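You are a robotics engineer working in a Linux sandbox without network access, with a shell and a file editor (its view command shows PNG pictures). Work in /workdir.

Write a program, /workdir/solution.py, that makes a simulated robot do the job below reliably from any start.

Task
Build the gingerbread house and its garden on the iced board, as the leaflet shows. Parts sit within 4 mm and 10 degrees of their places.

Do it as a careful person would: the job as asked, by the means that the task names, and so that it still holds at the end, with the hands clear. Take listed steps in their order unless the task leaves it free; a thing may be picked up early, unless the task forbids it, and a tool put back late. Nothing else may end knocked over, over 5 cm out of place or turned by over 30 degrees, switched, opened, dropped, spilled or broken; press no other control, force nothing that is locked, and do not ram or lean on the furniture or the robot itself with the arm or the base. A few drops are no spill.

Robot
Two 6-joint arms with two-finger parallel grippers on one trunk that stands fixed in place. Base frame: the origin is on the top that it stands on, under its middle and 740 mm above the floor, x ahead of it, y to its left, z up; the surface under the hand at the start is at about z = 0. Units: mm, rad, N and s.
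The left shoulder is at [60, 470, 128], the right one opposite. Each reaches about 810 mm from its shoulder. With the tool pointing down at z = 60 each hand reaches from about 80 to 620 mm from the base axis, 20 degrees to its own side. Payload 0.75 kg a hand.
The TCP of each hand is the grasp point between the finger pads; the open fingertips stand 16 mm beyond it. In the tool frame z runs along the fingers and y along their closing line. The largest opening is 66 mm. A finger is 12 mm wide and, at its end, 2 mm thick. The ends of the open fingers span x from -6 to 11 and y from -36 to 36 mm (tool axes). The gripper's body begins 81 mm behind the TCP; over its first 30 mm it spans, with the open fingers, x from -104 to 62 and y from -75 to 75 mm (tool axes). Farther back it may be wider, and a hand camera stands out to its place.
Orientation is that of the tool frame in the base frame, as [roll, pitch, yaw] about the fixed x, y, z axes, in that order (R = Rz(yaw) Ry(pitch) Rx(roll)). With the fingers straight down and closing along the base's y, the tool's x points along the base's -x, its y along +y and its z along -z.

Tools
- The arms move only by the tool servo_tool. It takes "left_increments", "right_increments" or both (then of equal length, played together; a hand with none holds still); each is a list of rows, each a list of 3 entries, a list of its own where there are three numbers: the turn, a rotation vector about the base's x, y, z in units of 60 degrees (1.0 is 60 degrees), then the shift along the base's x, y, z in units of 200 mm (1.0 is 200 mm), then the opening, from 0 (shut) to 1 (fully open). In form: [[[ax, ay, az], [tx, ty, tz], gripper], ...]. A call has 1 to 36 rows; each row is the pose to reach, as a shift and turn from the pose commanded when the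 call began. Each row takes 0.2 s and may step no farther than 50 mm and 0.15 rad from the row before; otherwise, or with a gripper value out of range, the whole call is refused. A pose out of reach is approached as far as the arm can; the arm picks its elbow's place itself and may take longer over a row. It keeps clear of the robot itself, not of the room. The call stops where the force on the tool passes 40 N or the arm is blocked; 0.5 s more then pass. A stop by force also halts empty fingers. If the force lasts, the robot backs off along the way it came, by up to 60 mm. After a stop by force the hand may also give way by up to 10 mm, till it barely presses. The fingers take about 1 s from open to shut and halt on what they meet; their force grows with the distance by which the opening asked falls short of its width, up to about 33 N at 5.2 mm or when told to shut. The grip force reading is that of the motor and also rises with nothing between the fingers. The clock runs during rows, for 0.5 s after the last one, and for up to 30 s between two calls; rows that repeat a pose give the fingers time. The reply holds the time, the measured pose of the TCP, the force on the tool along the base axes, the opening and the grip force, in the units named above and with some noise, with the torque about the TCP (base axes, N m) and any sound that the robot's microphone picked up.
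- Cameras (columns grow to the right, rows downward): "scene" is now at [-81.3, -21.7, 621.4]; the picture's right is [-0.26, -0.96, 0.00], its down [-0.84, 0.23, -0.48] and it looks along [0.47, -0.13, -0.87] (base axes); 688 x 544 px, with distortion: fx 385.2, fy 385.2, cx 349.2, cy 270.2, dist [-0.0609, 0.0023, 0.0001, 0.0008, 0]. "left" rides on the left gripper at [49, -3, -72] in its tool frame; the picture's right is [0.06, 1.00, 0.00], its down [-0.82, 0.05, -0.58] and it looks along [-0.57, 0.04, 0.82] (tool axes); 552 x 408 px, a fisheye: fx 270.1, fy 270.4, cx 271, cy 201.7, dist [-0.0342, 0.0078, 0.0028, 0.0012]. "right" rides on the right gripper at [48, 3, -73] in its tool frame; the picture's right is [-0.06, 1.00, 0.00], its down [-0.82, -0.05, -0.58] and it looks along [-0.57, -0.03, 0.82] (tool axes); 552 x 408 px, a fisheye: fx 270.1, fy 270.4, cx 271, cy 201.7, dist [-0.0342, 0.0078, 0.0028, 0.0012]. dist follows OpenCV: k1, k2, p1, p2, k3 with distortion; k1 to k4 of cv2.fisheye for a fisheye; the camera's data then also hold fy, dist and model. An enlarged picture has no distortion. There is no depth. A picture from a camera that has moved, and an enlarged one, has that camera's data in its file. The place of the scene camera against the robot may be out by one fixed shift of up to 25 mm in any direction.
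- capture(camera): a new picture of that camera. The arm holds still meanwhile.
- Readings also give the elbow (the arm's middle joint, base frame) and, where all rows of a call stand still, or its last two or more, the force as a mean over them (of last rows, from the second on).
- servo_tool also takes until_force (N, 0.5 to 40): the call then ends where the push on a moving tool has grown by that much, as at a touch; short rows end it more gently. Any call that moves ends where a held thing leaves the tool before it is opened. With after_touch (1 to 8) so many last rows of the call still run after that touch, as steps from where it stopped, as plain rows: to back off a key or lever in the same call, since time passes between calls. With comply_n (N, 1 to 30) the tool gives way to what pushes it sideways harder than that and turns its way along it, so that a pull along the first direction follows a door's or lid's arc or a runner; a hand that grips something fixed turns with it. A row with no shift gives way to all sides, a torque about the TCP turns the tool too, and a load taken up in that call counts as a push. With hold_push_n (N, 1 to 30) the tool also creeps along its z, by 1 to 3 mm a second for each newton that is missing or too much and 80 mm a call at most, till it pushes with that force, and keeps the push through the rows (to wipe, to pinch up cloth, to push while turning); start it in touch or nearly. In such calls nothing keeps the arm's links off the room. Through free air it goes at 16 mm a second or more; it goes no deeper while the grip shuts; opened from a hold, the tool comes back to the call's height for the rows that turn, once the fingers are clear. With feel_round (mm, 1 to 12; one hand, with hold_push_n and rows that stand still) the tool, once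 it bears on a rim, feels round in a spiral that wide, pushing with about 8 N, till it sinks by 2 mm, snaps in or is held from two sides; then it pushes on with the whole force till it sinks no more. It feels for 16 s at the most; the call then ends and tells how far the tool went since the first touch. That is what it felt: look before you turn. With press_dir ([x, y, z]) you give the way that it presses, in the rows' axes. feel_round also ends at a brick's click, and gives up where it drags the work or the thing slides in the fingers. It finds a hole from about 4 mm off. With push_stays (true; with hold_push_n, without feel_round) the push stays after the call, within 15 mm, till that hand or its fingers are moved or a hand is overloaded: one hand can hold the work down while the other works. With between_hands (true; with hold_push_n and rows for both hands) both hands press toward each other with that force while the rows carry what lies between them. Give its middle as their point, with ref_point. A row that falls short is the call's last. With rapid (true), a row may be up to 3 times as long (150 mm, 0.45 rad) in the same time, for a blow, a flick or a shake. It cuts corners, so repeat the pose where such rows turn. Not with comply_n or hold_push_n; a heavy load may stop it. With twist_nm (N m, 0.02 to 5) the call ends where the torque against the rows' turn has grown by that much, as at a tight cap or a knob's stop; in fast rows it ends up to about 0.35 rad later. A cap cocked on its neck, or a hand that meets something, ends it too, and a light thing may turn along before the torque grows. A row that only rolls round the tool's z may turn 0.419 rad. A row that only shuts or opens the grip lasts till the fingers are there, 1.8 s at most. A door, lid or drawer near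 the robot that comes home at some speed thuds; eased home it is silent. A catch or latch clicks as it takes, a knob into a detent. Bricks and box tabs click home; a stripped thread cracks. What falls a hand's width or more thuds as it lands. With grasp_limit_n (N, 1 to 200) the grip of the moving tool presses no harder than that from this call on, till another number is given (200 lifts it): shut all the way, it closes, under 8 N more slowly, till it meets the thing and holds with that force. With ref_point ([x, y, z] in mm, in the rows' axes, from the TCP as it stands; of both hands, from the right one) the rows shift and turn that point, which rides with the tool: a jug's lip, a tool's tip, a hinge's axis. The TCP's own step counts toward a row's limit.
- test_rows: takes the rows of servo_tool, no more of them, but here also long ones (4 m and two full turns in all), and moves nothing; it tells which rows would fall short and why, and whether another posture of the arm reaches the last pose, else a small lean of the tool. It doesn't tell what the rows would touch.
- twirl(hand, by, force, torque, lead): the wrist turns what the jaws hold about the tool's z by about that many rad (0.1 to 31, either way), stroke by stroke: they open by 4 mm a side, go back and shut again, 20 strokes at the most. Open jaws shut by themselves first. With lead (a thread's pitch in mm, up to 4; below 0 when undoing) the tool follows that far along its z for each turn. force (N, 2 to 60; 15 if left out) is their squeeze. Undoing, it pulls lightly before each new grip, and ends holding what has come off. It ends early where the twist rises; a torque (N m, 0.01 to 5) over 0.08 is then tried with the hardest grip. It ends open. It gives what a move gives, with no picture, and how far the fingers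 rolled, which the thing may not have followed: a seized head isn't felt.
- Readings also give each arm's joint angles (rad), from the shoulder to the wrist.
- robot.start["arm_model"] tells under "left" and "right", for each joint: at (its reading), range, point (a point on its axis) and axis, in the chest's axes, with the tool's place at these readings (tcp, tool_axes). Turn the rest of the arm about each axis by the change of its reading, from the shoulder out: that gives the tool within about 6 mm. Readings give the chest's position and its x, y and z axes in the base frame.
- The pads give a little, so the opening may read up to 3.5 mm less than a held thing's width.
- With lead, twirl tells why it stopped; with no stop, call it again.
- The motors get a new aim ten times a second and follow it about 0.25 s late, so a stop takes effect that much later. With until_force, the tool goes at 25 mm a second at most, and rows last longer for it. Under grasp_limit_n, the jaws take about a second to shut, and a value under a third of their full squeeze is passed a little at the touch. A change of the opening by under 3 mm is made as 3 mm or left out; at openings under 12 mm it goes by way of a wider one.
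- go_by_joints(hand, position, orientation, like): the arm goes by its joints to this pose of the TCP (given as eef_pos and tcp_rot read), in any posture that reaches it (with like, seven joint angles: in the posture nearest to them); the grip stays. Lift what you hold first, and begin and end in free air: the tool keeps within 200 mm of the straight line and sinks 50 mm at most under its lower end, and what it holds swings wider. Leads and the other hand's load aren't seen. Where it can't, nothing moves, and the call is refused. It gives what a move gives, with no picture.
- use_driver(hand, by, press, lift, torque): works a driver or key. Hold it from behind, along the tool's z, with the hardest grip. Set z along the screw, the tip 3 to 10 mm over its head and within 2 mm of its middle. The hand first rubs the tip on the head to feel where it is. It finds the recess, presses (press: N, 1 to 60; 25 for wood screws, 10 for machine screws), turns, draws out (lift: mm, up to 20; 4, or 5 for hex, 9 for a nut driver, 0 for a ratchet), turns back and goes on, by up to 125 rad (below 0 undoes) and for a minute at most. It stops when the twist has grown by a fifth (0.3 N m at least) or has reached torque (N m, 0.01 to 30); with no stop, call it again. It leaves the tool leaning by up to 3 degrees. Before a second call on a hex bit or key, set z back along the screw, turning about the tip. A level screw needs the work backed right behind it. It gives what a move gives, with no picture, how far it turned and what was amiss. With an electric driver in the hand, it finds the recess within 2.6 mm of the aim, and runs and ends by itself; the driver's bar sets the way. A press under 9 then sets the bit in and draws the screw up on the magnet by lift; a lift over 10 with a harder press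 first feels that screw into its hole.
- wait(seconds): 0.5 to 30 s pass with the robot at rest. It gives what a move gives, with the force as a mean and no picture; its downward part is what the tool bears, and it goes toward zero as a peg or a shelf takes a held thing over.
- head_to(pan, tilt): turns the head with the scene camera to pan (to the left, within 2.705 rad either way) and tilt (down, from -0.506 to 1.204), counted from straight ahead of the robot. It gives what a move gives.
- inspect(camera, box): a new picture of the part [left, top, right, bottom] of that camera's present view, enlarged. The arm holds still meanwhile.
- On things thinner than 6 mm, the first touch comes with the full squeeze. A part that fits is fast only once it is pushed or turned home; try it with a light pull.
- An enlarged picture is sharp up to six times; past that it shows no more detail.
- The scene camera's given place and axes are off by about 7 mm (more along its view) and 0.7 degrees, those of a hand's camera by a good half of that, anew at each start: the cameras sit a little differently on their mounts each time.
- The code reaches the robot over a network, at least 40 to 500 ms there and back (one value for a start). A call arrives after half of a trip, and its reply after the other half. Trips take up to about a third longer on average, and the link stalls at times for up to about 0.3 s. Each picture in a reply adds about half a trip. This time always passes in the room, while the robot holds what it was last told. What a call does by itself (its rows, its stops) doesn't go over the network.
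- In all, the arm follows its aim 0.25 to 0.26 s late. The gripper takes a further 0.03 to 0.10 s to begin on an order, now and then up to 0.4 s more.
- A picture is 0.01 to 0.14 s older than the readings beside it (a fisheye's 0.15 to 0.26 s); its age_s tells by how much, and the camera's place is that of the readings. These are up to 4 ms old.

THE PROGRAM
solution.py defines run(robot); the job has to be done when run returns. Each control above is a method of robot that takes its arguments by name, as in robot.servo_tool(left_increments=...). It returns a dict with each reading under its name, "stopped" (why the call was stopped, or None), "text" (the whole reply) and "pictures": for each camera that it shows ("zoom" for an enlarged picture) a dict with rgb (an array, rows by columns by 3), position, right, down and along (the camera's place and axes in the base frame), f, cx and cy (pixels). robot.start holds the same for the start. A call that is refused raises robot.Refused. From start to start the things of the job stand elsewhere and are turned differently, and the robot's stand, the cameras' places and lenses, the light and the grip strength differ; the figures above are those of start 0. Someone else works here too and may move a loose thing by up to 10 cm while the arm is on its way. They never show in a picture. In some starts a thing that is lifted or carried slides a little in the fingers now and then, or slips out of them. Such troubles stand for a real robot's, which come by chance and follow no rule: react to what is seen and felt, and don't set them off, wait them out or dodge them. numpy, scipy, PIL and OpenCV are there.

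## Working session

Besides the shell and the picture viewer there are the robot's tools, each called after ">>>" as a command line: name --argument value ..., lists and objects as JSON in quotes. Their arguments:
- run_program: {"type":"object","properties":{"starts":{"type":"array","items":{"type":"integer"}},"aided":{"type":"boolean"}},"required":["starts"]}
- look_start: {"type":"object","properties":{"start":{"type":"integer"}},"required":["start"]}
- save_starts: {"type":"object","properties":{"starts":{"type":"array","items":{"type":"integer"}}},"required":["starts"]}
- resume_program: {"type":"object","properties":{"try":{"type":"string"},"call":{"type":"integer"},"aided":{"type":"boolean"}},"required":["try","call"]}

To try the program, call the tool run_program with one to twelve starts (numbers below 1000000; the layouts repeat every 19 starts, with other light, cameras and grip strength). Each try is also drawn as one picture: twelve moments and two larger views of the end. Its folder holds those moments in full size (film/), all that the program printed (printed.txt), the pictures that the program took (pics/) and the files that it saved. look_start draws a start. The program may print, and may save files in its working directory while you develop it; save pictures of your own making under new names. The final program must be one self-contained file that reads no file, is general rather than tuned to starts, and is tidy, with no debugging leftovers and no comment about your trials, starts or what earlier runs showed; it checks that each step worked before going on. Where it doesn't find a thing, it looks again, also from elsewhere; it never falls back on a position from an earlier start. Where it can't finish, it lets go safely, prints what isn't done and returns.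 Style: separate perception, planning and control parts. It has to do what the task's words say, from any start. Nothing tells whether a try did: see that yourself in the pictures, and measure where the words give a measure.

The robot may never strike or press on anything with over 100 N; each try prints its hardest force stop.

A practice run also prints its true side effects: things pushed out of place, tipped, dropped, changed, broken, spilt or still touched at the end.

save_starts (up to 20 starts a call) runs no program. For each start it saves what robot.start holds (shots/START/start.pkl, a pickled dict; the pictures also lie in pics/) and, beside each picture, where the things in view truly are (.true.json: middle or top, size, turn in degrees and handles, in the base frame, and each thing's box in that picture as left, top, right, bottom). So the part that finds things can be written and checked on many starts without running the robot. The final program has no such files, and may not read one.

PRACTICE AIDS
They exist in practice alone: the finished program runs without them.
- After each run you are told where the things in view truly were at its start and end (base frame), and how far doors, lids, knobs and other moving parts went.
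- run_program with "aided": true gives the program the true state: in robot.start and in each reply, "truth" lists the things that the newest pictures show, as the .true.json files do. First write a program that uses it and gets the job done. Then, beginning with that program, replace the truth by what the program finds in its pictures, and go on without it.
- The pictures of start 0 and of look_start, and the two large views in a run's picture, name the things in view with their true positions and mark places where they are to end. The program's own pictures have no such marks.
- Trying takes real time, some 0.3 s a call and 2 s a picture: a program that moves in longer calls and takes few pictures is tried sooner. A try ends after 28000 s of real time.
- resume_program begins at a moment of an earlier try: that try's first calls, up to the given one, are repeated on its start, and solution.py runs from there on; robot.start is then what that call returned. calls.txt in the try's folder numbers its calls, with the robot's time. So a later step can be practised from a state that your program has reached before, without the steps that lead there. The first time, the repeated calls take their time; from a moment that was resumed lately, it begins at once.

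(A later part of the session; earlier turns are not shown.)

```bash
cd /workdir; ls; wc -l src/*.py; cat build.sh
```

```text
build.sh
dev
lg.sh
mont.py
pics
runs
shots
show.py
solution.py
src
src_bak1
src_bak2
src_bak3
src_bak4
src_bak5
src_bak6
src_bak7
start0
v
   134 src/00_head.py
   224 src/10_shapes.py
   143 src/20_kinematics.py
   334 src/30_vision.py
   364 src/35_search.py
   407 src/40_planning.py
    38 src/55_eye.py
   210 src/60_control.py
   530 src/70_job.py
  2384 total
#!/bin/bash
# usage: build.sh final | build.sh "dict(...)" [extra.py]
cd /workdir
if [ "$1" = final ]; then cat src/[0-9]*.py | grep -v '^ *LOG(' > solution.py
else (cat src/[0-9]*.py dev/devlog.py $2; echo "DEV = ${1:-dict()}") > solution.py; fi
python -c "import solution"
```

```bash
cd /workdir; cat src/70_job.py
```

```text
# ======================================================================================================================
# The job
# ======================================================================================================================

def misplacement(part, goal):
    """How far a part is from a goal, as a share of what the task allows."""
    twists = np.array([between(pose, part.world) for pose in goal @ symmetries(part.name)])
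    distance = np.linalg.norm(part.centre - apply(goal, part.shape.centre))
    angle = np.linalg.norm(twists[:, 3:5] if is_round(part.name) else twists[:, 3:], axis=1).min()
    return max(distance / 4, angle / (10 * DEG))


class Job:
    TRIES, HOVER = 10, 13.0

    def __init__(self, robot):
        self.robot, self.scene, self.seats = robot, Scene(), leaflet_seats()
        self.arms = [Arm(robot, side) for side in ARM_SIDES]
        self.columns = [Thing("mast")] + [Thing("pedestal", shift(*arm.linkage.shoulder[:2])) for arm in self.arms]
        self.head, self.clutter, self.advanced = None, np.zeros(Heights.SIZE, np.float32), 0
        self.tries = dict.fromkeys((seat.label for seat in self.seats), 0)

    # Getting ready

    def wake(self):
        """Bring the arms out of the scene camera's way, find the things, and learn the arms' errors."""
        for arm in self.arms:
            rise = np.linspace(0, max(245 - arm.tool.pose[2, 3], 0), 3)
            with contextlib.suppress(Setback):
                arm.follow([arm.linkage.raised(arm.joints, rise), [arm.home]], BRISK)
            arm.eye = Eye(self.robot, arm.side, arm.hand)
            self.scene.grippers += [arm.hand, *arm.fingers]
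        for pan, tilt in ((0, 1.05), (0, 1.15), (-0.3, 1.05), (0.3, 1.05), (0, 0.9)):
            if self.scene.board.lost:
                self.robot.head_to(pan=pan, tilt=tilt)
                self.head = Eye(self.robot, "scene")
                self.scene.search(self.head, [self.scene.board])
        if self.scene.board.lost:
            raise Setback("the board isn't to be seen")
        self.scene.level(self.head)
        self.take_stock()
        for arm in self.arms:
            self.calibrate(arm)

    def calibrate(self, arm):
        """Learn where the hand's camera sits from the fingers, and the arm's errors from the board."""
        for _ in range(14):
            if len(arm.model.sightings) < 6:
                with contextlib.suppress(Setback):
                    self.travel(arm, self.planner(arm).vantage(arm, self.scene.board.centre))
                    if not arm.eye.settled:
                        self.align_eye(arm)
                    if not self.take_bearings(arm):
                        self.take_stock()
        self.take_stock()
        if len(arm.model.sightings) < 3:
            raise Setback(f"the {arm.side} hand's camera doesn't find the board")

    def take_bearings(self, arm):
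        """Let the arm's model learn from a picture of the board. Tells whether the board was seen."""
        arm.rest()
        board, arm.tool.doubt = self.scene.board, spread(15, 4)
        fit = Fit([arm.tool], [(arm.eye.view(board.points), [board])], self.scene.bodies)
        spans = np.array([0, 0, 0, 9, 9, 6]) / (1 + len(arm.model.sightings) / 2)
        seen = verdict(fit.scan(arm.eye.frame.world, spans).refine((20, 12, 8, 5, 3)), [board])
        if seen:
            fit.accept()
            arm.model.learn(arm.joints, arm.tool.pose, arm.tool.doubt)
        LOG("calibrate", arm.side, seen, fit.departure() / np.repeat([1, DEG], 3), fit=fit)
        arm.correct(np.eye(4))
        return seen

    def align_eye(self, arm):
        arm.eye.frame.doubt = spread(3.5, 0.8)
        for opening in (20, 42, FULL_OPENING):
            arm.open(opening)
            arm.rest()
            ends = box((-15, 15), np.multiply(SIDES, opening / 2 + 18), (-22, 22), BLACK)[0]
            fit = Fit([arm.eye.frame], [(arm.eye.view(apply(arm.tool.pose, ends)), arm.fingers)], arm.fingers)
            if verdict(fit.seek(arm.eye.frame.world, (9, 9, 8, 0, 0, 0)), arm.fingers):
                fit.accept()
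                arm.eye.settled = True
            else:
                fit.undo()
            LOG("align", arm.side, fit.departure() / np.repeat([1, DEG], 3), fit=fit)

    # Looking and moving

    def take_stock(self):
        """With the arms out of the way, check the known things, search for lost ones and map what else is about."""
        for arm in sorted(self.arms, key=self.check_cargo) * 3:
            if np.abs(arm.joints - arm.home).max() > 0.05:
                with contextlib.suppress(Setback):
                    self.travel(arm, arm.home)
            self.check_cargo(arm)
        view = self.head.view()
        self.scene.review(self.head, view)
        self.clutter = Heights.of_clutter(Novelty(view, self.scene.bodies), self.columns)

    def check_cargo(self, arm):
        if arm.cargo and arm.width < 0.4 * arm.grasp.widths:
            self.scene.lose(arm.cargo)
            arm.cargo = None
        return arm.cargo is not None

    def hunt(self, name):
        """Search for the lost parts of a name, standing or fallen: with the scene camera, then with the hands' own."""
        parts, board = [part for part in self.scene.things if part.name == name and part.lost], self.scene.board
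        around = apply(board.world, [(0, 160, 0), (-210, 110, 0), (210, 110, 0), (0, -60, 0)])
        self.scene.search(self.head, parts, fallen=True)
        for target in [place for part in parts for place in part.haunts[:1]] + list(around):
            if all(part.lost for part in parts):
                with contextlib.suppress(Setback):
                    eye = self.overlook(target).eye
                    for fallen in (False, True):
                        self.scene.search(eye, parts, fallen)
                self.take_stock()

    def overlook(self, place):
        """Bring a hand's camera over a place, with the fingers out of its view. Gives the arm."""
        for arm in sorted(self.arms, key=lambda arm: np.linalg.norm(arm.linkage.shoulder - place)):
            if (joints := self.planner(arm).vantage(arm, place, (0.1, 0.3))) is not None:
                arm.opening = FULL_OPENING
                self.travel(arm, joints)
                self.sight(arm, place[None], [])
                return arm
        raise Setback("no hand can look there")

    def study(self, part):
        """Fix the pose of a part that may lie anyhow from two cameras. If they disagree, search again from above."""
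        views = [self.head.view(surroundings(part.points, 25))]
        arm = self.overlook(part.centre)
        if not self.triangulate(arm, part, views):
            self.scene.lose(part)
            if self.scene.examine(arm.eye, part, part.haunts[0] + 14 * UP, fallen=True):
                self.triangulate(arm, part, views)
        self.take_stock()

    def triangulate(self, arm, part, views):
        """Fit a part to earlier views and to a new one from a hand. Tells whether they agree on it."""
        views = [*views, *self.sight(arm, surroundings(part.points, 7), [arm.eye])]
        part.doubt_place(8, 6)
        LOG("shot", self, arm, part, views)
        fit = Fit([part, arm.tool], [(view, [part]) for view in views], self.scene.known)
        fit.seek(shift(*part.centre), (18, 18, 20, 0, 0, 0))
        LOG("study", part.name, fit.departure()[:6] / np.repeat([1, DEG], 3), to_twist(part.pose), fit=fit, part=part)
        agreed = False not in [verdict(fit, [part], view) for view in views]
        if not agreed:
            fit.undo()
        return agreed

    def planner(self, arm=None, without=None, planned=()):
        """A planner among the planned and known things but one; for one arm's moves, the other hand is among them."""
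        bodies = [*self.columns, *planned, *(self.scene.bodies if arm else self.scene.known)]
        bodies = [body for body in bodies if body is not without and not (arm and body.rides_on(arm.tool))]
        return Planner(Heights(self.clutter, bodies), self.arms)

    def travel(self, arm, joints, descend=True):
        if joints is None:
            raise Setback("the place is out of reach")
        cargo = apply(arm.cargo.pose, skin(arm.cargo.name)) if arm.cargo else np.zeros((0, 3))
        planner, opening = self.planner(arm), arm.opening or arm.width
        legs = planner.route(arm, arm.joints, joints, opening, cargo)
        if legs is None and joints is arm.home:
            legs = [planner.column(arm, arm.joints, opening, cargo)[:10], [joints]]
        if legs is None:
            arm.mishaps.append(joints)
            raise Setback("there is no free way")
        arm.follow(legs[:None if descend else 2], STEADY if arm.cargo else BRISK)

    def sight(self, arm, focus, eyes):
        """Pictures of some points, with the tool's pose and doubt as the arm's model gives them."""
        arm.rest()
        arm.correct(np.eye(4))
        arm.tool.doubt = arm.model.doubt(arm.joints) + spread(0.6, 0.15)
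        return [eye.view(surroundings(focus, 18)) for eye in eyes]

    def sight_both(self, arm, focus):
        return self.sight(arm, focus, (arm.eye, self.head))

    def sight_board(self, arm, focus):
        """Pictures of some points by the board, from which the poses of the board and the tool are corrected.

        Where too little of the board shows, the parts on it count too.
        """
        board, views = self.scene.board, self.sight_both(arm, focus)
        members = self.scene.members(board)
        board.doubt_rest(1)
        fit = Fit([board, arm.tool], [(view, [board]) for view in views], self.scene.bodies).refine()
        if not all(verdict(fit, [board], view) for view in views):
            fit.undo()
            fit = Fit([board, arm.tool], [(view, members) for view in views], self.scene.bodies).refine()
        LOG("  board", fit.departure()[:6] / np.repeat([1, DEG], 3), arm=arm, fit=fit)
        if verdict(fit, members) is False:
            fit.undo()
            raise Setback("the board isn't where it was")
        fit.accept()
        return views

    def locate(self, arm, part, views, **search):
        """Correct the poses of a part and of the tool from pictures. Gives the verdict on the part."""
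        LOG("shot", self, arm, part, views)
        held = part.parent in [other.tool for other in self.arms]
        if held:
            carry = carry_twist(shift(*-PAD) @ part.pose)
            part.doubt = carry @ spread((1, 0.4, 1), 1 if part.name in BISCUITS else 2) @ carry.T
        else:
            part.doubt_rest(2)
        sights = [(view, [part] + arm.fingers * (view.mount is None)) for view in views]
        fit = Fit([part, arm.tool], sights, self.scene.bodies, size_doubt=0.015 if held else 1e-5)
        fit.seek(part.parent.pose @ shift(*PAD), (16, 0, 16, 0, 12, 0), **search) if held else fit.refine()
        verdicts = [verdict(fit, [part], view) for view in views]
        seen = any(verdicts) or (False if False in verdicts else None)
        LOG("locate", part.name, seen, fit.departure()[:6] / np.repeat([1, DEG], 3), arm=arm, fit=fit, part=part)
        fit.accept() if seen else fit.undo()
        arm.trust_look()
        return seen

    # Handling a part

    def take(self, arm, part, grasp, way):
        """Grip a part, coming from the side to which the way points."""
        arm.opening = opening = min(grasp.widths + 2 * FINGER_GAP, FULL_OPENING)
        self.travel(arm, arm.joints_for(shift(*way) @ part.world @ grasp.poses))
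        if self.locate(arm, part, self.sight(arm, part.points, [arm.eye])) is False:
            arm.mishaps.append(arm.joints)
            if part.showing is None and part.parent is None:
                self.scene.lose(part)
            raise Setback(f"the {part.name} isn't where it was")
        tool = part.world @ grasp.poses
        arm.glide([shift(*way) @ tool, tool], SLOW)
        arm.settle(tool, shift(*PAD), (1.8, 1.3, 1.8))
        if np.linalg.norm(arm.miss(tool, shift(*PAD))[:3]) < 3.5:
            arm.shut(squeeze(part.name))
        LOG("gripped", part.name, arm.width, grasp.widths, arm.miss(tool, shift(*PAD)) / np.repeat([1, DEG], 3))
        if abs(arm.width - grasp.widths + 0.5) > 2.5 + 0.05 * grasp.widths:
            arm.mishaps.append(arm.joints)
            arm.open(opening)
            arm.glide([shift(*way) @ arm.tool.pose], SLOW)
            raise Setback(f"the fingers missed the {part.name}")
        slide = arm.miss(tool, shift(*PAD)) * (1, 0, 1, 0, 1, 0)
        part.parent, part.pose = arm.tool, inverse(grasp.poses @ shift(*PAD) @ from_twist(slide) @ shift(*-PAD))
        arm.cargo, arm.grasp, arm.displays, part.haunts = part, grasp, 0, []

    def release(self, arm, way):
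        """Let go of the cargo and draw back along the way."""
        gap, arm.cargo = loosening(arm.cargo.name), None
        if gap:
            arm.open(arm.width + gap)
            arm.glide([shift(*6 * unit(way)) @ arm.tool.pose], GENTLE)
        arm.open(arm.grasp.widths + 2 * FINGER_GAP)
        arm.glide([shift(*way) @ arm.tool.pose], SLOW)

    def look_at_cargo(self, arm, goal, sight, **search):
        """Find how the cargo sits in the fingers. Tells whether it has slid since the last look."""
        part, before = arm.cargo, arm.cargo.pose
        if not self.check_cargo(arm):
            raise Setback(f"the {part.name} slipped out")
        views = sight(arm, np.r_[part.points, apply(goal, part.shape.points)])
        arm.tool.doubt = arm.tool.doubt + spread(0.015 * np.linalg.norm((goal - part.world)[:3, 3]), 0)
        if self.locate(arm, part, views, **search) is False:
            raise Setback(f"the {part.name} isn't seen in the fingers")
        return np.abs(between(before, part.pose) / np.repeat([1, DEG], 3)).max() > 3

    def display(self, arm):
        """Show the cargo to the scene camera, in case it has slid far."""
        self.travel(arm, self.planner(arm).display(arm, self.head))
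        self.look_at_cargo(arm, arm.cargo.world, self.sight_both, leans=(0, -22, 22, -44, 44),
                           shifts=((0, 0, 0), (0, 0, 18), (-18, 0, 9), (18, 0, 9)), margin=7)
        arm.displays += 1

    def set_down(self, arm, goal, aside, parent):
        """Carry the cargo over its goal, line it up by sight, lower it and let go."""
        part, way, sight = arm.cargo, way_out(goal), self.sight_board if parent else self.sight_both
        place, along, low = Frame(goal), aside @ goal[:3, 0] * goal[:3, 0], release_height(part.name)
        place.attach(parent)

        def tool(height, offset):
            return shift(*height * way + offset) @ place.world @ inverse(part.pose)

        for look in range(4):
            if look < 2:
                self.travel(arm, arm.joints_for(tool(self.HOVER, aside)), descend=look > 0)
            self.scene.suspect(apply(goal, part.shape.centre), part.shape.radius)
            slid = self.look_at_cargo(arm, place.world, sight, margin=7 + 8 * arm.displays)
            if slid and (part.name in BISCUITS or np.isinf(self.planner(arm).costs(arm, place.world[None], arm.held))):
                raise Setback(f"the {part.name} has slid in the fingers")
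            stages = [tool(self.HOVER, along), tool(low + 4, along), tool(low, along / 4)]
            if look > 0 and arm.lower(stages, slack=1.2 + 0.7 * look):
                break
        else:
            arm.mishaps.append(arm.joints)
            raise Setback(f"the {part.name} didn't go home")
        part.parent, part.pose, part.showing = parent, place.pose, np.inf
        self.release(arm, arm.grasp.lifts * way)
        if self.locate(arm, part, sight(arm, part.points)) is False:
            raise Setback(f"the {part.name} didn't stay")
        LOG("placed", part.name, between(place.world, part.world) / np.repeat([1, DEG], 3))

    def hand_over(self, plan):
        giver, part = plan.arm, plan.arm.cargo
        self.travel(giver, giver.joints_for(plan.goal @ inverse(part.pose)))
        self.look_at_cargo(giver, plan.goal, self.sight_both)
        self.take(plan.taker, part, plan.taking, -60 * (part.world @ plan.taking.poses)[:3, 2])
        self.release(giver, -60 * giver.tool.pose[:3, 2])

    def carry_out(self, part, plan, aside=np.zeros(3)):
        if not plan.arm:
            raise Setback(f"the {part.name} can't be brought there")
        arm, board = plan.arm, self.scene.board
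        LOG("plan", part.name, arm.side, plan.kind, plan.cost, to_twist(plan.grasp.poses), plan.grasp.lifts)
        if not arm.cargo:
            part.source = part.world
            self.scene.confirm(self.head, part)
            if part.lost:
                raise Setback(f"the {part.name} has moved")
            way = way_out(part.world)
            self.take(arm, part, plan.grasp, plan.grasp.lifts * way)
            arm.glide([shift(*20 * way) @ arm.tool.pose], SLOW)
        if plan.kind == "hand":
            self.hand_over(plan)
        else:
            self.set_down(arm, plan.goal, board.pose[:3, :3] @ aside, board if plan.kind == "seat" else None)

    def holds(self, part, planner):
        """The ways in which each arm holds a part or could take it."""
        return {arm: arm.held for arm in self.arms if arm.cargo is part} or planner.holds(part)

    def cargo(self):
        return [arm.cargo for arm in self.arms if arm.cargo]

    def attempt(self, label, action, *arguments):
        """Try an action, after a look at whatever is still in a hand, and take stock."""
        LOG("step", label, job=self)
        try:
            for arm in self.arms:
                if arm.cargo:
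                    self.display(arm)
            action(*arguments)
        except Setback as setback:
            print(f"{label}: {setback}")
        self.take_stock()

    def stow(self, part, planned=()):
        """Put a part out of the way: a biscuit back where it came from, and else upright on a free place."""
        holds, planner = self.holds(part, self.planner(without=part)), self.planner(without=part, planned=planned)
        goals = part.source @ symmetries(part.name) if part.name in BISCUITS else planner.free_poses(part.name)
        self.carry_out(part, planner.direct(holds, goals, "top"))

    def lay_down(self, arm):
        """Without a look, lower the cargo onto a free place as it sits in the fingers, or back where it came from."""
        part, planner = arm.cargo, self.planner(arm)
        goals = np.r_[planner.free_poses(part.name, TOOL_DOWN @ part.pose), part.source @ symmetries(part.name)]
        if (plan := planner.direct({arm: arm.held}, goals, "top")).arm:
            self.travel(arm, arm.joints_for(shift(z=30) @ plan.goal @ plan.grasp.poses))
            arm.glide([shift(z=3) @ plan.goal @ plan.grasp.poses], GENTLE, touching=True)
            self.scene.lose(part)
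            self.release(arm, 60 * UP)

    # Bringing the board within reach

    def preview(self, distance):
        """The board, this far forward, with the tall parts on it."""
        board = Thing("board", self.scene.board.pose @ shift(y=distance))
        return [board] + [Thing(seat.name, seat.pose, board) for seat in self.seats if not is_low(seat.name)]

    def awkwardness(self, distance):
        """The greatest cost of reaching a low seat beside the house, with the board this far forward."""
        planned = self.preview(distance)
        planner = Planner(Heights(self.clutter, self.columns + planned), self.arms)
        return max(planner.direct({arm: grasps_of(seat.name) for arm in self.arms},
                                  planned[0].pose @ seat.pose @ symmetries(seat.name)[:2], "seat").cost
                   for seat in self.seats if is_low(seat.name))

    def advance(self):
        """How far the board has to go forward, short of racks and clutter, for all of its seats to be in reach."""
        best = self.awkwardness(0), 0
        if best[0] > 2.5:
            racks = Heights(self.clutter, [thing for thing in self.scene.known if thing.name in RACK_LOADS])
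            for distance in range(20, 181, 20):
                lead = apply(self.scene.board.pose, [(x, 115 + distance, 0) for x in np.linspace(-132, 132, 45)])
                if best[0] < 0.9 or not racks.is_bare(lead, 1).all():
                    break
                best = min(best, (self.awkwardness(distance), distance))
        return best[1]

    def make_way(self, distance):
        """Clear a part out of the board's way or, with none left there, push the board."""
        def is_ahead(part):
            across, along, _ = apply(inverse(self.scene.board.pose), part.points).T
            return ((np.abs(across) < 140) & (along > 0) & (along < distance + 160)).any()

        ahead = self.cargo() or [part for part in self.scene.known if part.name in LOOSE_PARTS and is_ahead(part)]
        if ahead:
            self.stow(ahead[0], self.preview(distance) + self.preview(distance + 60)[:1])
        else:
            self.push_board(distance)

    def brace(self, plan):
        """Set a hand down where a push on the board begins."""
        if not plan.arm:
            raise Setback("the board can't be pushed")
        board, arm, handle, rise = self.scene.board, plan.arm, plan.grasp.poses, shift(z=plan.grasp.lifts)
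        LOG("slide", plan.cost, arm.side, to_twist(handle))
        arm.opening = plan.grasp.widths + 2 * FINGER_GAP
        self.travel(arm, arm.joints_for(rise @ board.pose @ handle))
        self.sight_board(arm, apply(board.pose @ handle, [(-50, -50, 16), (50, 50, 16)]))
        arm.trust_look()
        arm.glide([rise @ board.pose @ handle, board.pose @ handle], SLOW)
        arm.settle(board.pose @ handle, shift(*PAD), (2, 2, 1.5))

    def push_board(self, distance):
        """Slide the board along its length with the fingertips, in one stroke, as each start jolts what is on it."""
        board, (pushes, lead), plans = self.scene.board, board_handles(distance > 0), []
        motion = shift(*distance * board.pose[:3, 1])
        load = [Thing(part.name, motion @ part.world) for part in self.scene.members(board)[1:]]
        after, end = Planner(Heights(self.clutter, self.columns + load), self.arms), motion @ board.pose @ shift(y=lead)
        for sides, handles in pushes.items():
            holds = {arm: handles._replace(costs=after.costs(arm, end[None], handles)[0])
                     for arm in self.arms if arm.side in sides}
            plans.append(self.planner().direct(holds, board.pose[None], "push"))
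        for plan in plans:
            self.brace(plan)
        glide_together({plan.arm: end @ plan.grasp.poses for plan in plans}, 2 * GENTLE)
        board.pose, board.showing, self.advanced = motion @ board.pose, np.inf, self.advanced + distance
        for plan in plans:
            plan.arm.glide([shift(z=rise) @ board.pose @ plan.grasp.poses for rise in (0, plan.grasp.lifts)], SLOW)

    # The leaflet's steps

    def goal_of(self, seat):
        return self.scene.board.world @ seat.pose

    def filler(self, seat, slack=1):
        """The part that sits in a seat, if one does."""
        return next((part for part in self.scene.known if part.name == seat.name and part not in self.cargo()
                     and misplacement(part, self.goal_of(seat)) < slack), None)

    def slack(self, seat):
        """A part has to sit well within its bounds at first. One that is built on or won't sit better is let be."""
        later = self.seats[self.seats.index(seat) + 1:]
        return 1.6 if self.tries[seat.label] >= 4 else 1 if any(self.tries[other.label] for other in later) else 0.7

    def next_seat(self):
        """The first empty seat, or the first for the part in a hand."""
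        names = [part.name for part in self.cargo()]
        return next((seat for seat in self.seats
                     if seat.name in (names or [seat.name]) and not self.filler(seat, self.slack(seat))), None)

    def spare_parts(self, seat):
        """The parts that could fill a seat. One that is in a hand or in the seat's way is the only choice."""
        seated = [self.filler(other, 1.6) for other in self.seats if other is not seat]
        parts = [part for part in self.scene.known if part.name == seat.name and part not in seated]
        place = apply(self.goal_of(seat), SHAPES[seat.name].centre)
        return self.cargo() or [part for part in parts if np.linalg.norm(part.centre - place) < 18] or parts

    def fill(self, seat):
        """Bring a part to a seat, or a stage nearer to it."""
        if self.scene.board.lost:
            raise Setback("the board isn't to be seen")
        if not self.cargo() and any(part.lost and part.name == seat.name for part in self.scene.things):
            self.hunt(seat.name)
        for part in self.spare_parts(seat):
            if part.haunts and part.parent is None:
                self.study(part)
        options = []
        for part in self.spare_parts(seat):
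            planner = self.planner(without=part)
            holds = self.holds(part, planner)
            plan = planner.plan(seat.name, holds, self.goal_of(seat))
            options.append((part, planner.rescue(part, holds) if part.haunts and not plan.arm else plan))
        if not options:
            raise Setback(f"no {seat.name} is to be seen")
        self.carry_out(*min(options, key=lambda option: option[1].cost), seat.aside)

    def build(self):
        """Fill the seats in their order, until all are filled or one has had all of its tries."""
        while (seat := self.next_seat()) and self.tries[seat.label] < self.TRIES:
            self.tries[seat.label] += 1
            self.attempt(seat.label, self.fill, seat)

    def check_work(self):
        """Look closely at all that is on the board."""
        for thing in self.scene.group(self.scene.board):
            thing.showing = np.inf
        self.take_stock()

    def let_go(self):
        """Put down whatever is still in a hand."""
        for part in self.cargo() * 2:
            if part in self.cargo():
                self.attempt(part.name, self.stow, part)
        for arm in self.arms:
            if arm.cargo:
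                with contextlib.suppress(Setback):
                    self.lay_down(arm)
                self.take_stock()

    def finish(self):
        self.check_work()
        self.build()
        self.let_go()

    def do(self):
        self.wake()
        for _ in range(self.TRIES):
            if not self.scene.board.lost and (distance := self.advance()):
                self.attempt("board", self.make_way, distance)
            else:
                break
        self.build()
        self.finish()
        if self.advanced > 40:
            self.attempt("board", self.push_board, 25 - self.advanced)
            self.finish()

    def report(self):
        missing = [seat.label for seat in self.seats if not self.filler(seat)]
        print("Not done: " + ", ".join(missing) if missing else "The house and its garden are built.")


def run(robot):
    job = Job(robot)
    try:
        job.do()
    except Setback as setback:
        print(f"Can't begin: {setback}")
    job.report()
```

```bash
cd /workdir; cat src/35_search.py
```

```text
# ======================================================================================================================
# Perception: searching pictures for things
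# ======================================================================================================================

WORK_AREA = np.array([[-40.0, -690.0], [740.0, 690.0]])
RACK_LOADS = {"house rack": ("wall", "wall", "door gable", "window gable"),
              "garden rack": ("fence", "fence", "man", "tree", "tree")}
BISCUITS = {name for names in RACK_LOADS.values() for name in names}
LOOSE_PARTS = ("roof", "roof", "chimney", "snowman", *("red gumdrop", "yellow gumdrop", "green gumdrop") * 2)


class Thing(Frame):
    """A named shape. It is lost while its pose isn't known.

    showing is how well it last agreed with the scene camera's picture, source is the pose that it was taken from,
    and haunts are the places where it was lost since it was last gripped.
    """

    def __init__(self, name, pose=np.eye(4), parent=None, lost=False):
        super().__init__(pose, None, SHAPES[name], parent)
        self.name, self.lost, self.showing, self.source, self.haunts = name, lost, None, None, []

    @property
    def centre(self):
        return apply(self.world, self.shape.centre)

    @property
    def points(self):
        return apply(self.world, self.shape.points)

    def remoteness(self, place):
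        """How far a place is from the nearest haunt, as a share of how far a falling thing gets."""
        return min((np.linalg.norm((place - haunt)[:2]) / 120 for haunt in self.haunts), default=0)

    def doubt_place(self, shifts, turns):
        """Set the doubt from standard deviations along and about the world's axes, at the thing's centre."""
        carry = carry_twist(shift(*-self.centre) @ self.world)
        self.doubt = carry @ spread(shifts, turns) @ carry.T

    def doubt_rest(self, size):
        """Set the doubt of a thing at rest whose place is unsure by about this many mm and degrees."""
        upright = self.world[2, 2] > 0.98
        if upright and self.name in BISCUITS:
            self.doubt = spread((size, size, 0.3), (size, 0.3, size))
        elif upright and self.parent is None:
            self.doubt_place((size, size, 0.2), (0.1, 0.1, size))
        else:
            self.doubt_place((size, size, size / (4 if self.parent else 2)), size)


def surroundings(points, margin):
    """The corners of a box round the points that is wider by the margin."""
    return box(*zip(points.min(0) - (margin, margin, 0), points.max(0) + (margin, margin, margin / 2)), WHITE)[0]


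def is_round(name):
    return name == "snowman" or name.endswith("gumdrop")


def grounded(name, attitude):
    """The pose of a thing in this attitude on the top, with its centre over the origin."""
    shape = SHAPES[name]
    return shift(*-apply(attitude, shape.centre)[:2], -apply(attitude, shape.points)[:, 2].min().round()) @ attitude


def attitudes(name, fallen):
    """The way up in which a thing stands or, some 30 degrees apart, all the ways up in which it may have fallen."""
    return [turn(x=tilt) @ turn(z=spin) for tilt in np.arange(7 if fallen else 1) * np.pi / 6
            for spin in np.linspace(0, np.pi, 1 if is_round(name) else max(round(6 * np.sin(tilt)), 1), False)]


def resting_poses(name, attitude, step):
    """The different poses of a thing in an attitude over the origin, with its yaw in steps."""
    span = 2 * np.pi
    if abs(attitude[2, 2]) > 0.999 and name not in ("board", *RACK_LOADS):
        span = step if is_round(name) else np.pi
    return [turn(z=yaw) @ grounded(name, attitude) for yaw in np.arange(0, span - step / 2, step)]


def pixel_grid(xs, ys):
    return np.stack(np.meshgrid(xs, ys), -1).astype(float)


def widen(mask, pixels):
    disc = cv2.getStructuringElement(cv2.MORPH_ELLIPSE, (2 * pixels + 1,) * 2)
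    return cv2.dilate(mask.astype(np.uint8), disc) > 0


def in_work_area(places, margin=0):
    return ((places[..., :2] > WORK_AREA[0] + margin) & (places[..., :2] < WORK_AREA[1] - margin)).all(-1)


def known_colours(view, bodies):
    """The colour that the known things give to each pixel, worked out on every other one."""
    grid = pixel_grid(*(np.arange(0.5, size + 0.5, 2) for size in view.size))
    colours = first_hits(view, grid.reshape(-1, 2), bodies)[1].reshape(grid.shape[:2])
    return colours.repeat(2, 0).repeat(2, 1)[:view.size[1], :view.size[0]]


def lightness(view):
    """How much brighter each pixel is than the bare top would be there, as a logarithm."""
    grid, light = pixel_grid(*(np.arange(size) for size in view.size)), view.looks[..., 3]
    across, down = np.moveaxis(grid / view.size - 0.5, -1, 0)
    terms = np.stack([np.ones_like(down), across, down, across ** 2, across * down, down ** 2], -1)
    pale = view.likeness(MARBLE) > 0.9
    top = pale & in_work_area(view.on_level(grid, 0), 60)
    top = top if top.mean() > 0.1 else pale | (pale.mean() < 0.1)
    level = np.median(light[top])
    for slack in (0.4, 0.25, 0.15):
        sure = top & (np.abs(light - level) < slack)
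        known = terms[sure][::7]
        level = terms @ np.linalg.solve(known.T @ known + np.diag([1e-3] + [5] * 5), known.T @ light[sure][::7])
    return (light - level).astype(np.float32)


def agreement(view, thing, bodies):
    """How well the view's colours agree, from 0 to 1, where a thing should show; None if too little of it would."""
    pixels = view.project(thing.points)[0]
    pixels = pixel_grid(*np.linspace(pixels.min(0), pixels.max(0), 24).T).reshape(-1, 2)
    depths, colours = first_hits(view, pixels, [thing])
    coloured = (colours != MARBLE) & (colours != WHITE)
    shows = coloured & view.holds(pixels) & (depths <= first_hits(view, pixels, bodies)[0])
    if shows.sum() <= 0.3 * coloured.sum():
        return None
    seen, drawn = pick_up(view.looks, pixels[shows, None])[:, 0, :3], LOOKS[colours[shows]]
    return 2 * (seen * drawn).sum() / (seen ** 2 + drawn ** 2).sum()


Match = namedtuple("Match", "score place pose")


def merit(match):
    """A match's score, with a little added for being the right way up."""
    return match.score + 0.02 * match.pose[2, 2]


def best_first(matches):
    return sorted(matches, key=merit, reverse=True)


class Novelty:
    """What a view shows beyond the known things, as looks in which the bare top is zero and white is below it."""

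    LOOKS = LOOKS.copy()
    LOOKS[[WHITE, BLUE], 2] = -0.3, -0.17

    def __init__(self, view, bodies):
        self.view, self.bodies, known = view, bodies, known_colours(view, bodies)
        near_known, light = widen(known != MARBLE, 3), lightness(view)
        self.looks = view.looks[..., :3].copy()
        self.looks[..., 2] -= np.clip(1.3 * light - 0.08, 0, 0.3) * view.likeness(WHITE) * ~near_known
        busy = cv2.morphologyEx(light, cv2.MORPH_GRADIENT, np.ones((5, 5))) > 0.3
        odd = ~widen(~busy, 1) | (np.linalg.norm(self.looks, axis=2) > 0.17)
        self.cluttered = ~widen(~widen(~widen(~(odd & ~near_known), 1), 4), 3)
        for colour in np.unique(known[known != MARBLE]):
            near, look = widen(known == colour, 3), self.LOOKS[colour]
            share = np.clip(self.looks[near] @ look / (look @ look), 0, 1.45)
            misses = np.linalg.norm(self.looks[near] - share[:, None] * look, axis=1)
            self.looks[near] *= (misses > 0.1 + 0.15 * share * np.linalg.norm(look))[:, None]

    def seeds(self, thing, fallen):
        """Places in the work area, not hemmed in by clutter, where the thing's colours gather at about its size.

        The likeliest come first. A fallen thing that shows against a known one is taken to lie on something low.
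        """
        shape = thing.shape
        blobs = np.max([np.maximum(1 - np.linalg.norm(self.looks - look, axis=2) / np.linalg.norm(look), 0)
                        for look in self.LOOKS[np.unique(shape.colours[:shape.bulk])]], axis=0)
        middle = self.view.on_level(self.view.size / 2, 0)
        size = min(0.45 * shape.radius * self.view.f / self.view.project(middle)[1], 50)
        peaks = cv2.GaussianBlur(blobs, (0, 0), 0.7 * size) - 0.7 * cv2.GaussianBlur(blobs, (0, 0), 2 * size)
        rows, columns = np.nonzero((peaks == cv2.dilate(peaks, np.ones((2 * int(size) + 3,) * 2))) & (peaks > 0.02))
        pixels = np.c_[columns, rows]
        floors = 14.0 * fallen * np.isfinite(first_hits(self.view, pixels, self.bodies)[0])
        places = np.c_[self.view.on_level(pixels, floors[:, None] + (8 if fallen else shape.centre[2]))[:, :2], floors]
        likelihoods = peaks[rows, columns] / [1 + fallen * thing.remoteness(place) ** 2 for place in places]
        angles = np.arange(16) * np.pi / 8
        ring = (shape.radius + 22) * np.c_[np.cos(angles), np.sin(angles), 0 * angles]
        return [place for place in places[np.argsort(-likelihoods)] if in_work_area(place, 30)
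                and (shape.radius > 75 or self.is_cluttered(place * (1, 1, 0) + ring).mean() < 0.6)]

    def match(self, group, place, poses):
        """Of the given poses of the group's first thing, shifted to near a place, the best one."""
        view, thing, half, reach = self.view, group[0], 24, 11
        thing.pose, eye = shift(*place) @ poses[0], view.camera.world[:3, 3]
        points = np.concatenate([body.points for body in group])
        centre = np.r_[place[:2], (place[2] + points[:, 2].max()) / 2]
        middle, depth = view.project(centre)
        cell = 1.2 * np.linalg.norm(points - centre, axis=1).max() * view.f / depth / half
        grid = middle + cell * pixel_grid(*[np.arange(-half - reach, half + reach + 1)] * 2)
        blur = np.hypot(1.2 / cell, 0.8)
        depths = first_hits(view, grid.reshape(-1, 2), self.bodies)[0].reshape(grid.shape[:2])
        low = eye[2] + depths * view.rays(grid)[..., 2] < place[2] + 10
        shows = ((depths > np.linalg.norm(centre - eye)) | low) & view.holds(grid, 0)
        patch = cv2.GaussianBlur(pick_up(self.looks, grid) * shows[..., None], (0, 0), 0.8)
        shows = shows.astype(np.float32).clip(0.3, 1)
        power, pixels = (patch ** 2).sum(2), grid[reach:-reach, reach:-reach].reshape(-1, 2)
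        best = Match(0, place, poses[0])
        for pose in poses:
            thing.pose = shift(*place) @ pose
            colours = first_hits(view, pixels, group)[1].reshape(2 * half + 1, -1)
            drawn = cv2.GaussianBlur(self.LOOKS[colours], (0, 0), blur)
            window = widen(colours != MARBLE, 3 + int(blur)).astype(np.float32)
            shared, seen, sought = (cv2.matchTemplate(image, template, cv2.TM_CCORR) for image, template in
                                    ((patch, drawn), (power, window), (shows, (drawn ** 2).sum(2))))
            scores = 2 * shared / (seen + sought + 1e-3)
            if scores.max() > best.score:
                offset = cell * (np.array(np.unravel_index(scores.argmax(), scores.shape)[::-1]) - reach)
                best = Match(scores.max(), place + view.on_level(middle + offset, centre[2]) - centre, pose)
        return best

    def candidates(self, group, fallen):
        """Likely places of the group's first thing, the best first."""
        thing, radius, places = group[0], group[0].shape.radius, []
        poses = [resting_poses(thing.name, attitude, (30 if fallen else 20) * DEG)
                 for attitude in attitudes(thing.name, fallen)]
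        seeds = self.seeds(thing, fallen)[:4 if fallen else max(600 // len(poses[0]), 20) if radius < 40 else 8]
        matches = [self.match(group, place, some) for place in seeds for some in poses]
        for match in sorted(matches, key=lambda match: 0.15 * fallen * thing.remoteness(match.place) - match.score):
            if match.score > 0.5 and all(np.linalg.norm(match.place - other) > radius / 2 for other in places):
                places.append(match.place)
        return places

    def close_matches(self, group, place, fallen):
        """The few best poses of the group's first thing near a place, each turned in ever finer steps to suit."""
        name, matches = group[0].name, []
        ways = list(itertools.product(*[(0, *SIDES) if fallen else [0]] * 2, (0, *SIDES)))
        for match in best_first(self.match(group, place, resting_poses(name, attitude, (24 if fallen else 15) * DEG))
                                for attitude in attitudes(name, fallen))[:6]:
            for step in (12, 8, 5, 3)[not fallen:]:
                poses = [grounded(name, turn(*np.multiply(way, step * DEG)) @ match.pose) for way in ways]
                match = self.match(group, match.place, poses)
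            matches.append(match)
        return best_first(matches)[:4]

    def is_cluttered(self, points):
        columns, rows = np.clip(self.view.project(points)[0].round(), 0, self.view.size - 1).astype(int).T
        return self.cluttered[rows, columns]

    def clutter(self, places):
        """For places on the top, the greatest height that something unknown standing there could have."""
        heights, rising = np.zeros(len(places), np.float32), np.arange(len(places))
        for height in np.arange(0, 400, 5):
            rising = rising[self.is_cluttered(np.c_[places[rising], np.full(len(rising), height)])]
            heights[rising] = height + 5
        return heights


def verdict(fit, things, view=None):
    """True if the fit found the things' outlines, False if it didn't, and None if too little of them should show."""
    met, sought = np.sum([fit.support(thing, view) for thing in things], axis=0)
    return None if sought < 20 else bool(met > 0.42 * sought)


class Scene:
    """The things of the job and where they are. The world's axes are the robot's, as the scene camera gives them."""

    def __init__(self):
        self.board = Thing("board", lost=True)
        self.things, self.grippers = [self.board], []
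        floor, pitch = rack_layout()
        for name, load in RACK_LOADS.items():
            rack = Thing(name, lost=True)
            self.things += [rack] + [Thing(part, shift(0, (index - (len(load) - 1) / 2) * pitch, floor), rack, True)
                                     for index, part in enumerate(load)]
        self.things += [Thing(name, lost=True) for name in LOOSE_PARTS]

    @property
    def known(self):
        return [thing for thing in self.things if not thing.lost]

    @property
    def bodies(self):
        return self.known + self.grippers

    def group(self, thing):
        """The thing and all that stands on it."""
        return [thing] + [other for other in self.things if other is not thing and other.rides_on(thing)]

    def members(self, thing):
        return [member for member in self.group(thing) if not member.lost]

    def suspect(self, place, radius):
        """Have the biscuits on the board near a place looked at closely in the next review."""
        for thing in self.members(self.board):
            if thing.name in BISCUITS and np.linalg.norm(thing.centre - place) < thing.shape.radius + radius:
                thing.showing = np.inf

    def lose(self, thing):
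        thing.attach(None)
        thing.haunts.insert(0, thing.centre * (1, 1, 0))
        for member in self.group(thing):
            member.lost, member.showing = True, None

    def confirm(self, eye, thing):
        """Look closely at a known thing and correct its pose. It is lost if it should show there and doesn't."""
        targets = [thing] if thing is self.board else self.members(thing)
        slotted = thing.name in BISCUITS and thing.parent is not None
        view = eye.view(surroundings(np.concatenate([target.points for target in targets]), 15 + 15 * slotted))
        thing.doubt_rest(0.7 if thing.parent is self.board else 2.5)
        fit = Fit([thing], [(view, targets)], self.bodies)
        if slotted:
            fit.seek(thing.world @ shift(z=2) @ turn(z=np.pi / 2), (3, 9, 0, 0, 7, 0), (0, -19, 19))
        else:
            fit.seek(shift(*thing.centre), (9, 9, 0, 0, 0, 10))
        seen = verdict(fit, targets)
        LOG("confirm", thing.name, seen, fit.departure() / np.repeat([1, DEG], 3), fit=fit)
        if not seen:
            fit.undo()
        if seen is False and (thing.parent is not self.board or (agreement(view, thing, self.bodies) or 1) < 0.7):
            self.lose(thing)

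    def examine(self, eye, thing, place, fallen):
        """Look closely at a place. If the lost thing is there, it is found."""
        group, bodies = self.group(thing), self.bodies
        thing.pose, reach = shift(*place), thing.shape.radius + 20
        top = max(member.points[:, 2].max() for member in group)
        view = eye.view(box(*(middle + np.multiply(SIDES, reach) for middle in place[:2]), (0, top), WHITE)[0])
        novelty, loose, fits = Novelty(view, bodies), fallen or not eye.settled, []
        LOG("shot", self, thing, place, view, fallen)
        matches = novelty.close_matches(group, place, fallen)
        for match, quarter in itertools.product(matches, range(4 if thing is self.board else 1)):
            thing.pose = shift(*match.place) @ match.pose @ turn(z=quarter * np.pi / 2)
            thing.doubt_place((8, 8, 15 if loose else 0.2), 8 if loose else (0.1, 0.1, 8))
            fit = Fit([thing], [(view, group)], bodies + group).scan(shift(*thing.centre), (12, 12, 0, 0, 0, 6))
            fit.refine((24, 16) * fallen + (12, 8, 5, 3))
            met, sought = np.sum([fit.support(member) for member in group], axis=0)
            fits.append((met / max(sought, 1), merit(match), thing.pose, verdict(fit, group), fit))
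        share, score, thing.pose, seen, fit = max(fits, key=lambda entry: entry[0] + entry[1])
        LOG("examine", thing.name, place.round(), round(score, 2), round(share, 2), fit=fit)
        if seen and share > 0.6 and score + share > 1.52:
            for member in group:
                member.lost = False
        return not thing.lost

    def search(self, eye, things, fallen=False, view=None):
        """Look for those of the things that are lost in a camera's whole view. No biscuit stands by itself."""
        view = view or eye.view()
        for name in dict.fromkeys(thing.name for thing in things):
            lost = [thing for thing in things if thing.name == name and thing.lost]
            if lost and (fallen or name not in BISCUITS):
                places = Novelty(view, self.bodies).candidates(self.group(lost[0]), fallen)
                for place in places[:len(lost) + 3 - fallen]:
                    if lost and self.examine(eye, lost[0], place, fallen):
                        lost.pop(0)

    def review(self, eye, view):
        """Check that the known things are still where they were, and search for those that are lost."""
        for thing in self.known:
            held = thing.parent is not None and thing.parent not in self.things
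            share = None if thing.lost or held else agreement(view, thing, self.bodies)
            if share is not None and share < (0.65 if thing.showing is None else thing.showing - 0.05):
                LOG("agreement", thing.name, share, thing.showing)
                self.confirm(eye, thing)
            thing.showing = share
        self.search(eye, [thing for thing in self.things if thing.parent is None], view=view)

    def level(self, eye):
        """Correct the scene camera's pose so that the board, as that camera found it, lies flat on the top."""
        flat = shift(*self.board.pose[:2, 3]) @ turn(z=yaw_of(self.board.pose))
        eye.frame.pose, self.board.pose = flat @ inverse(self.board.pose) @ eye.frame.pose, flat
        eye.settled = True
```

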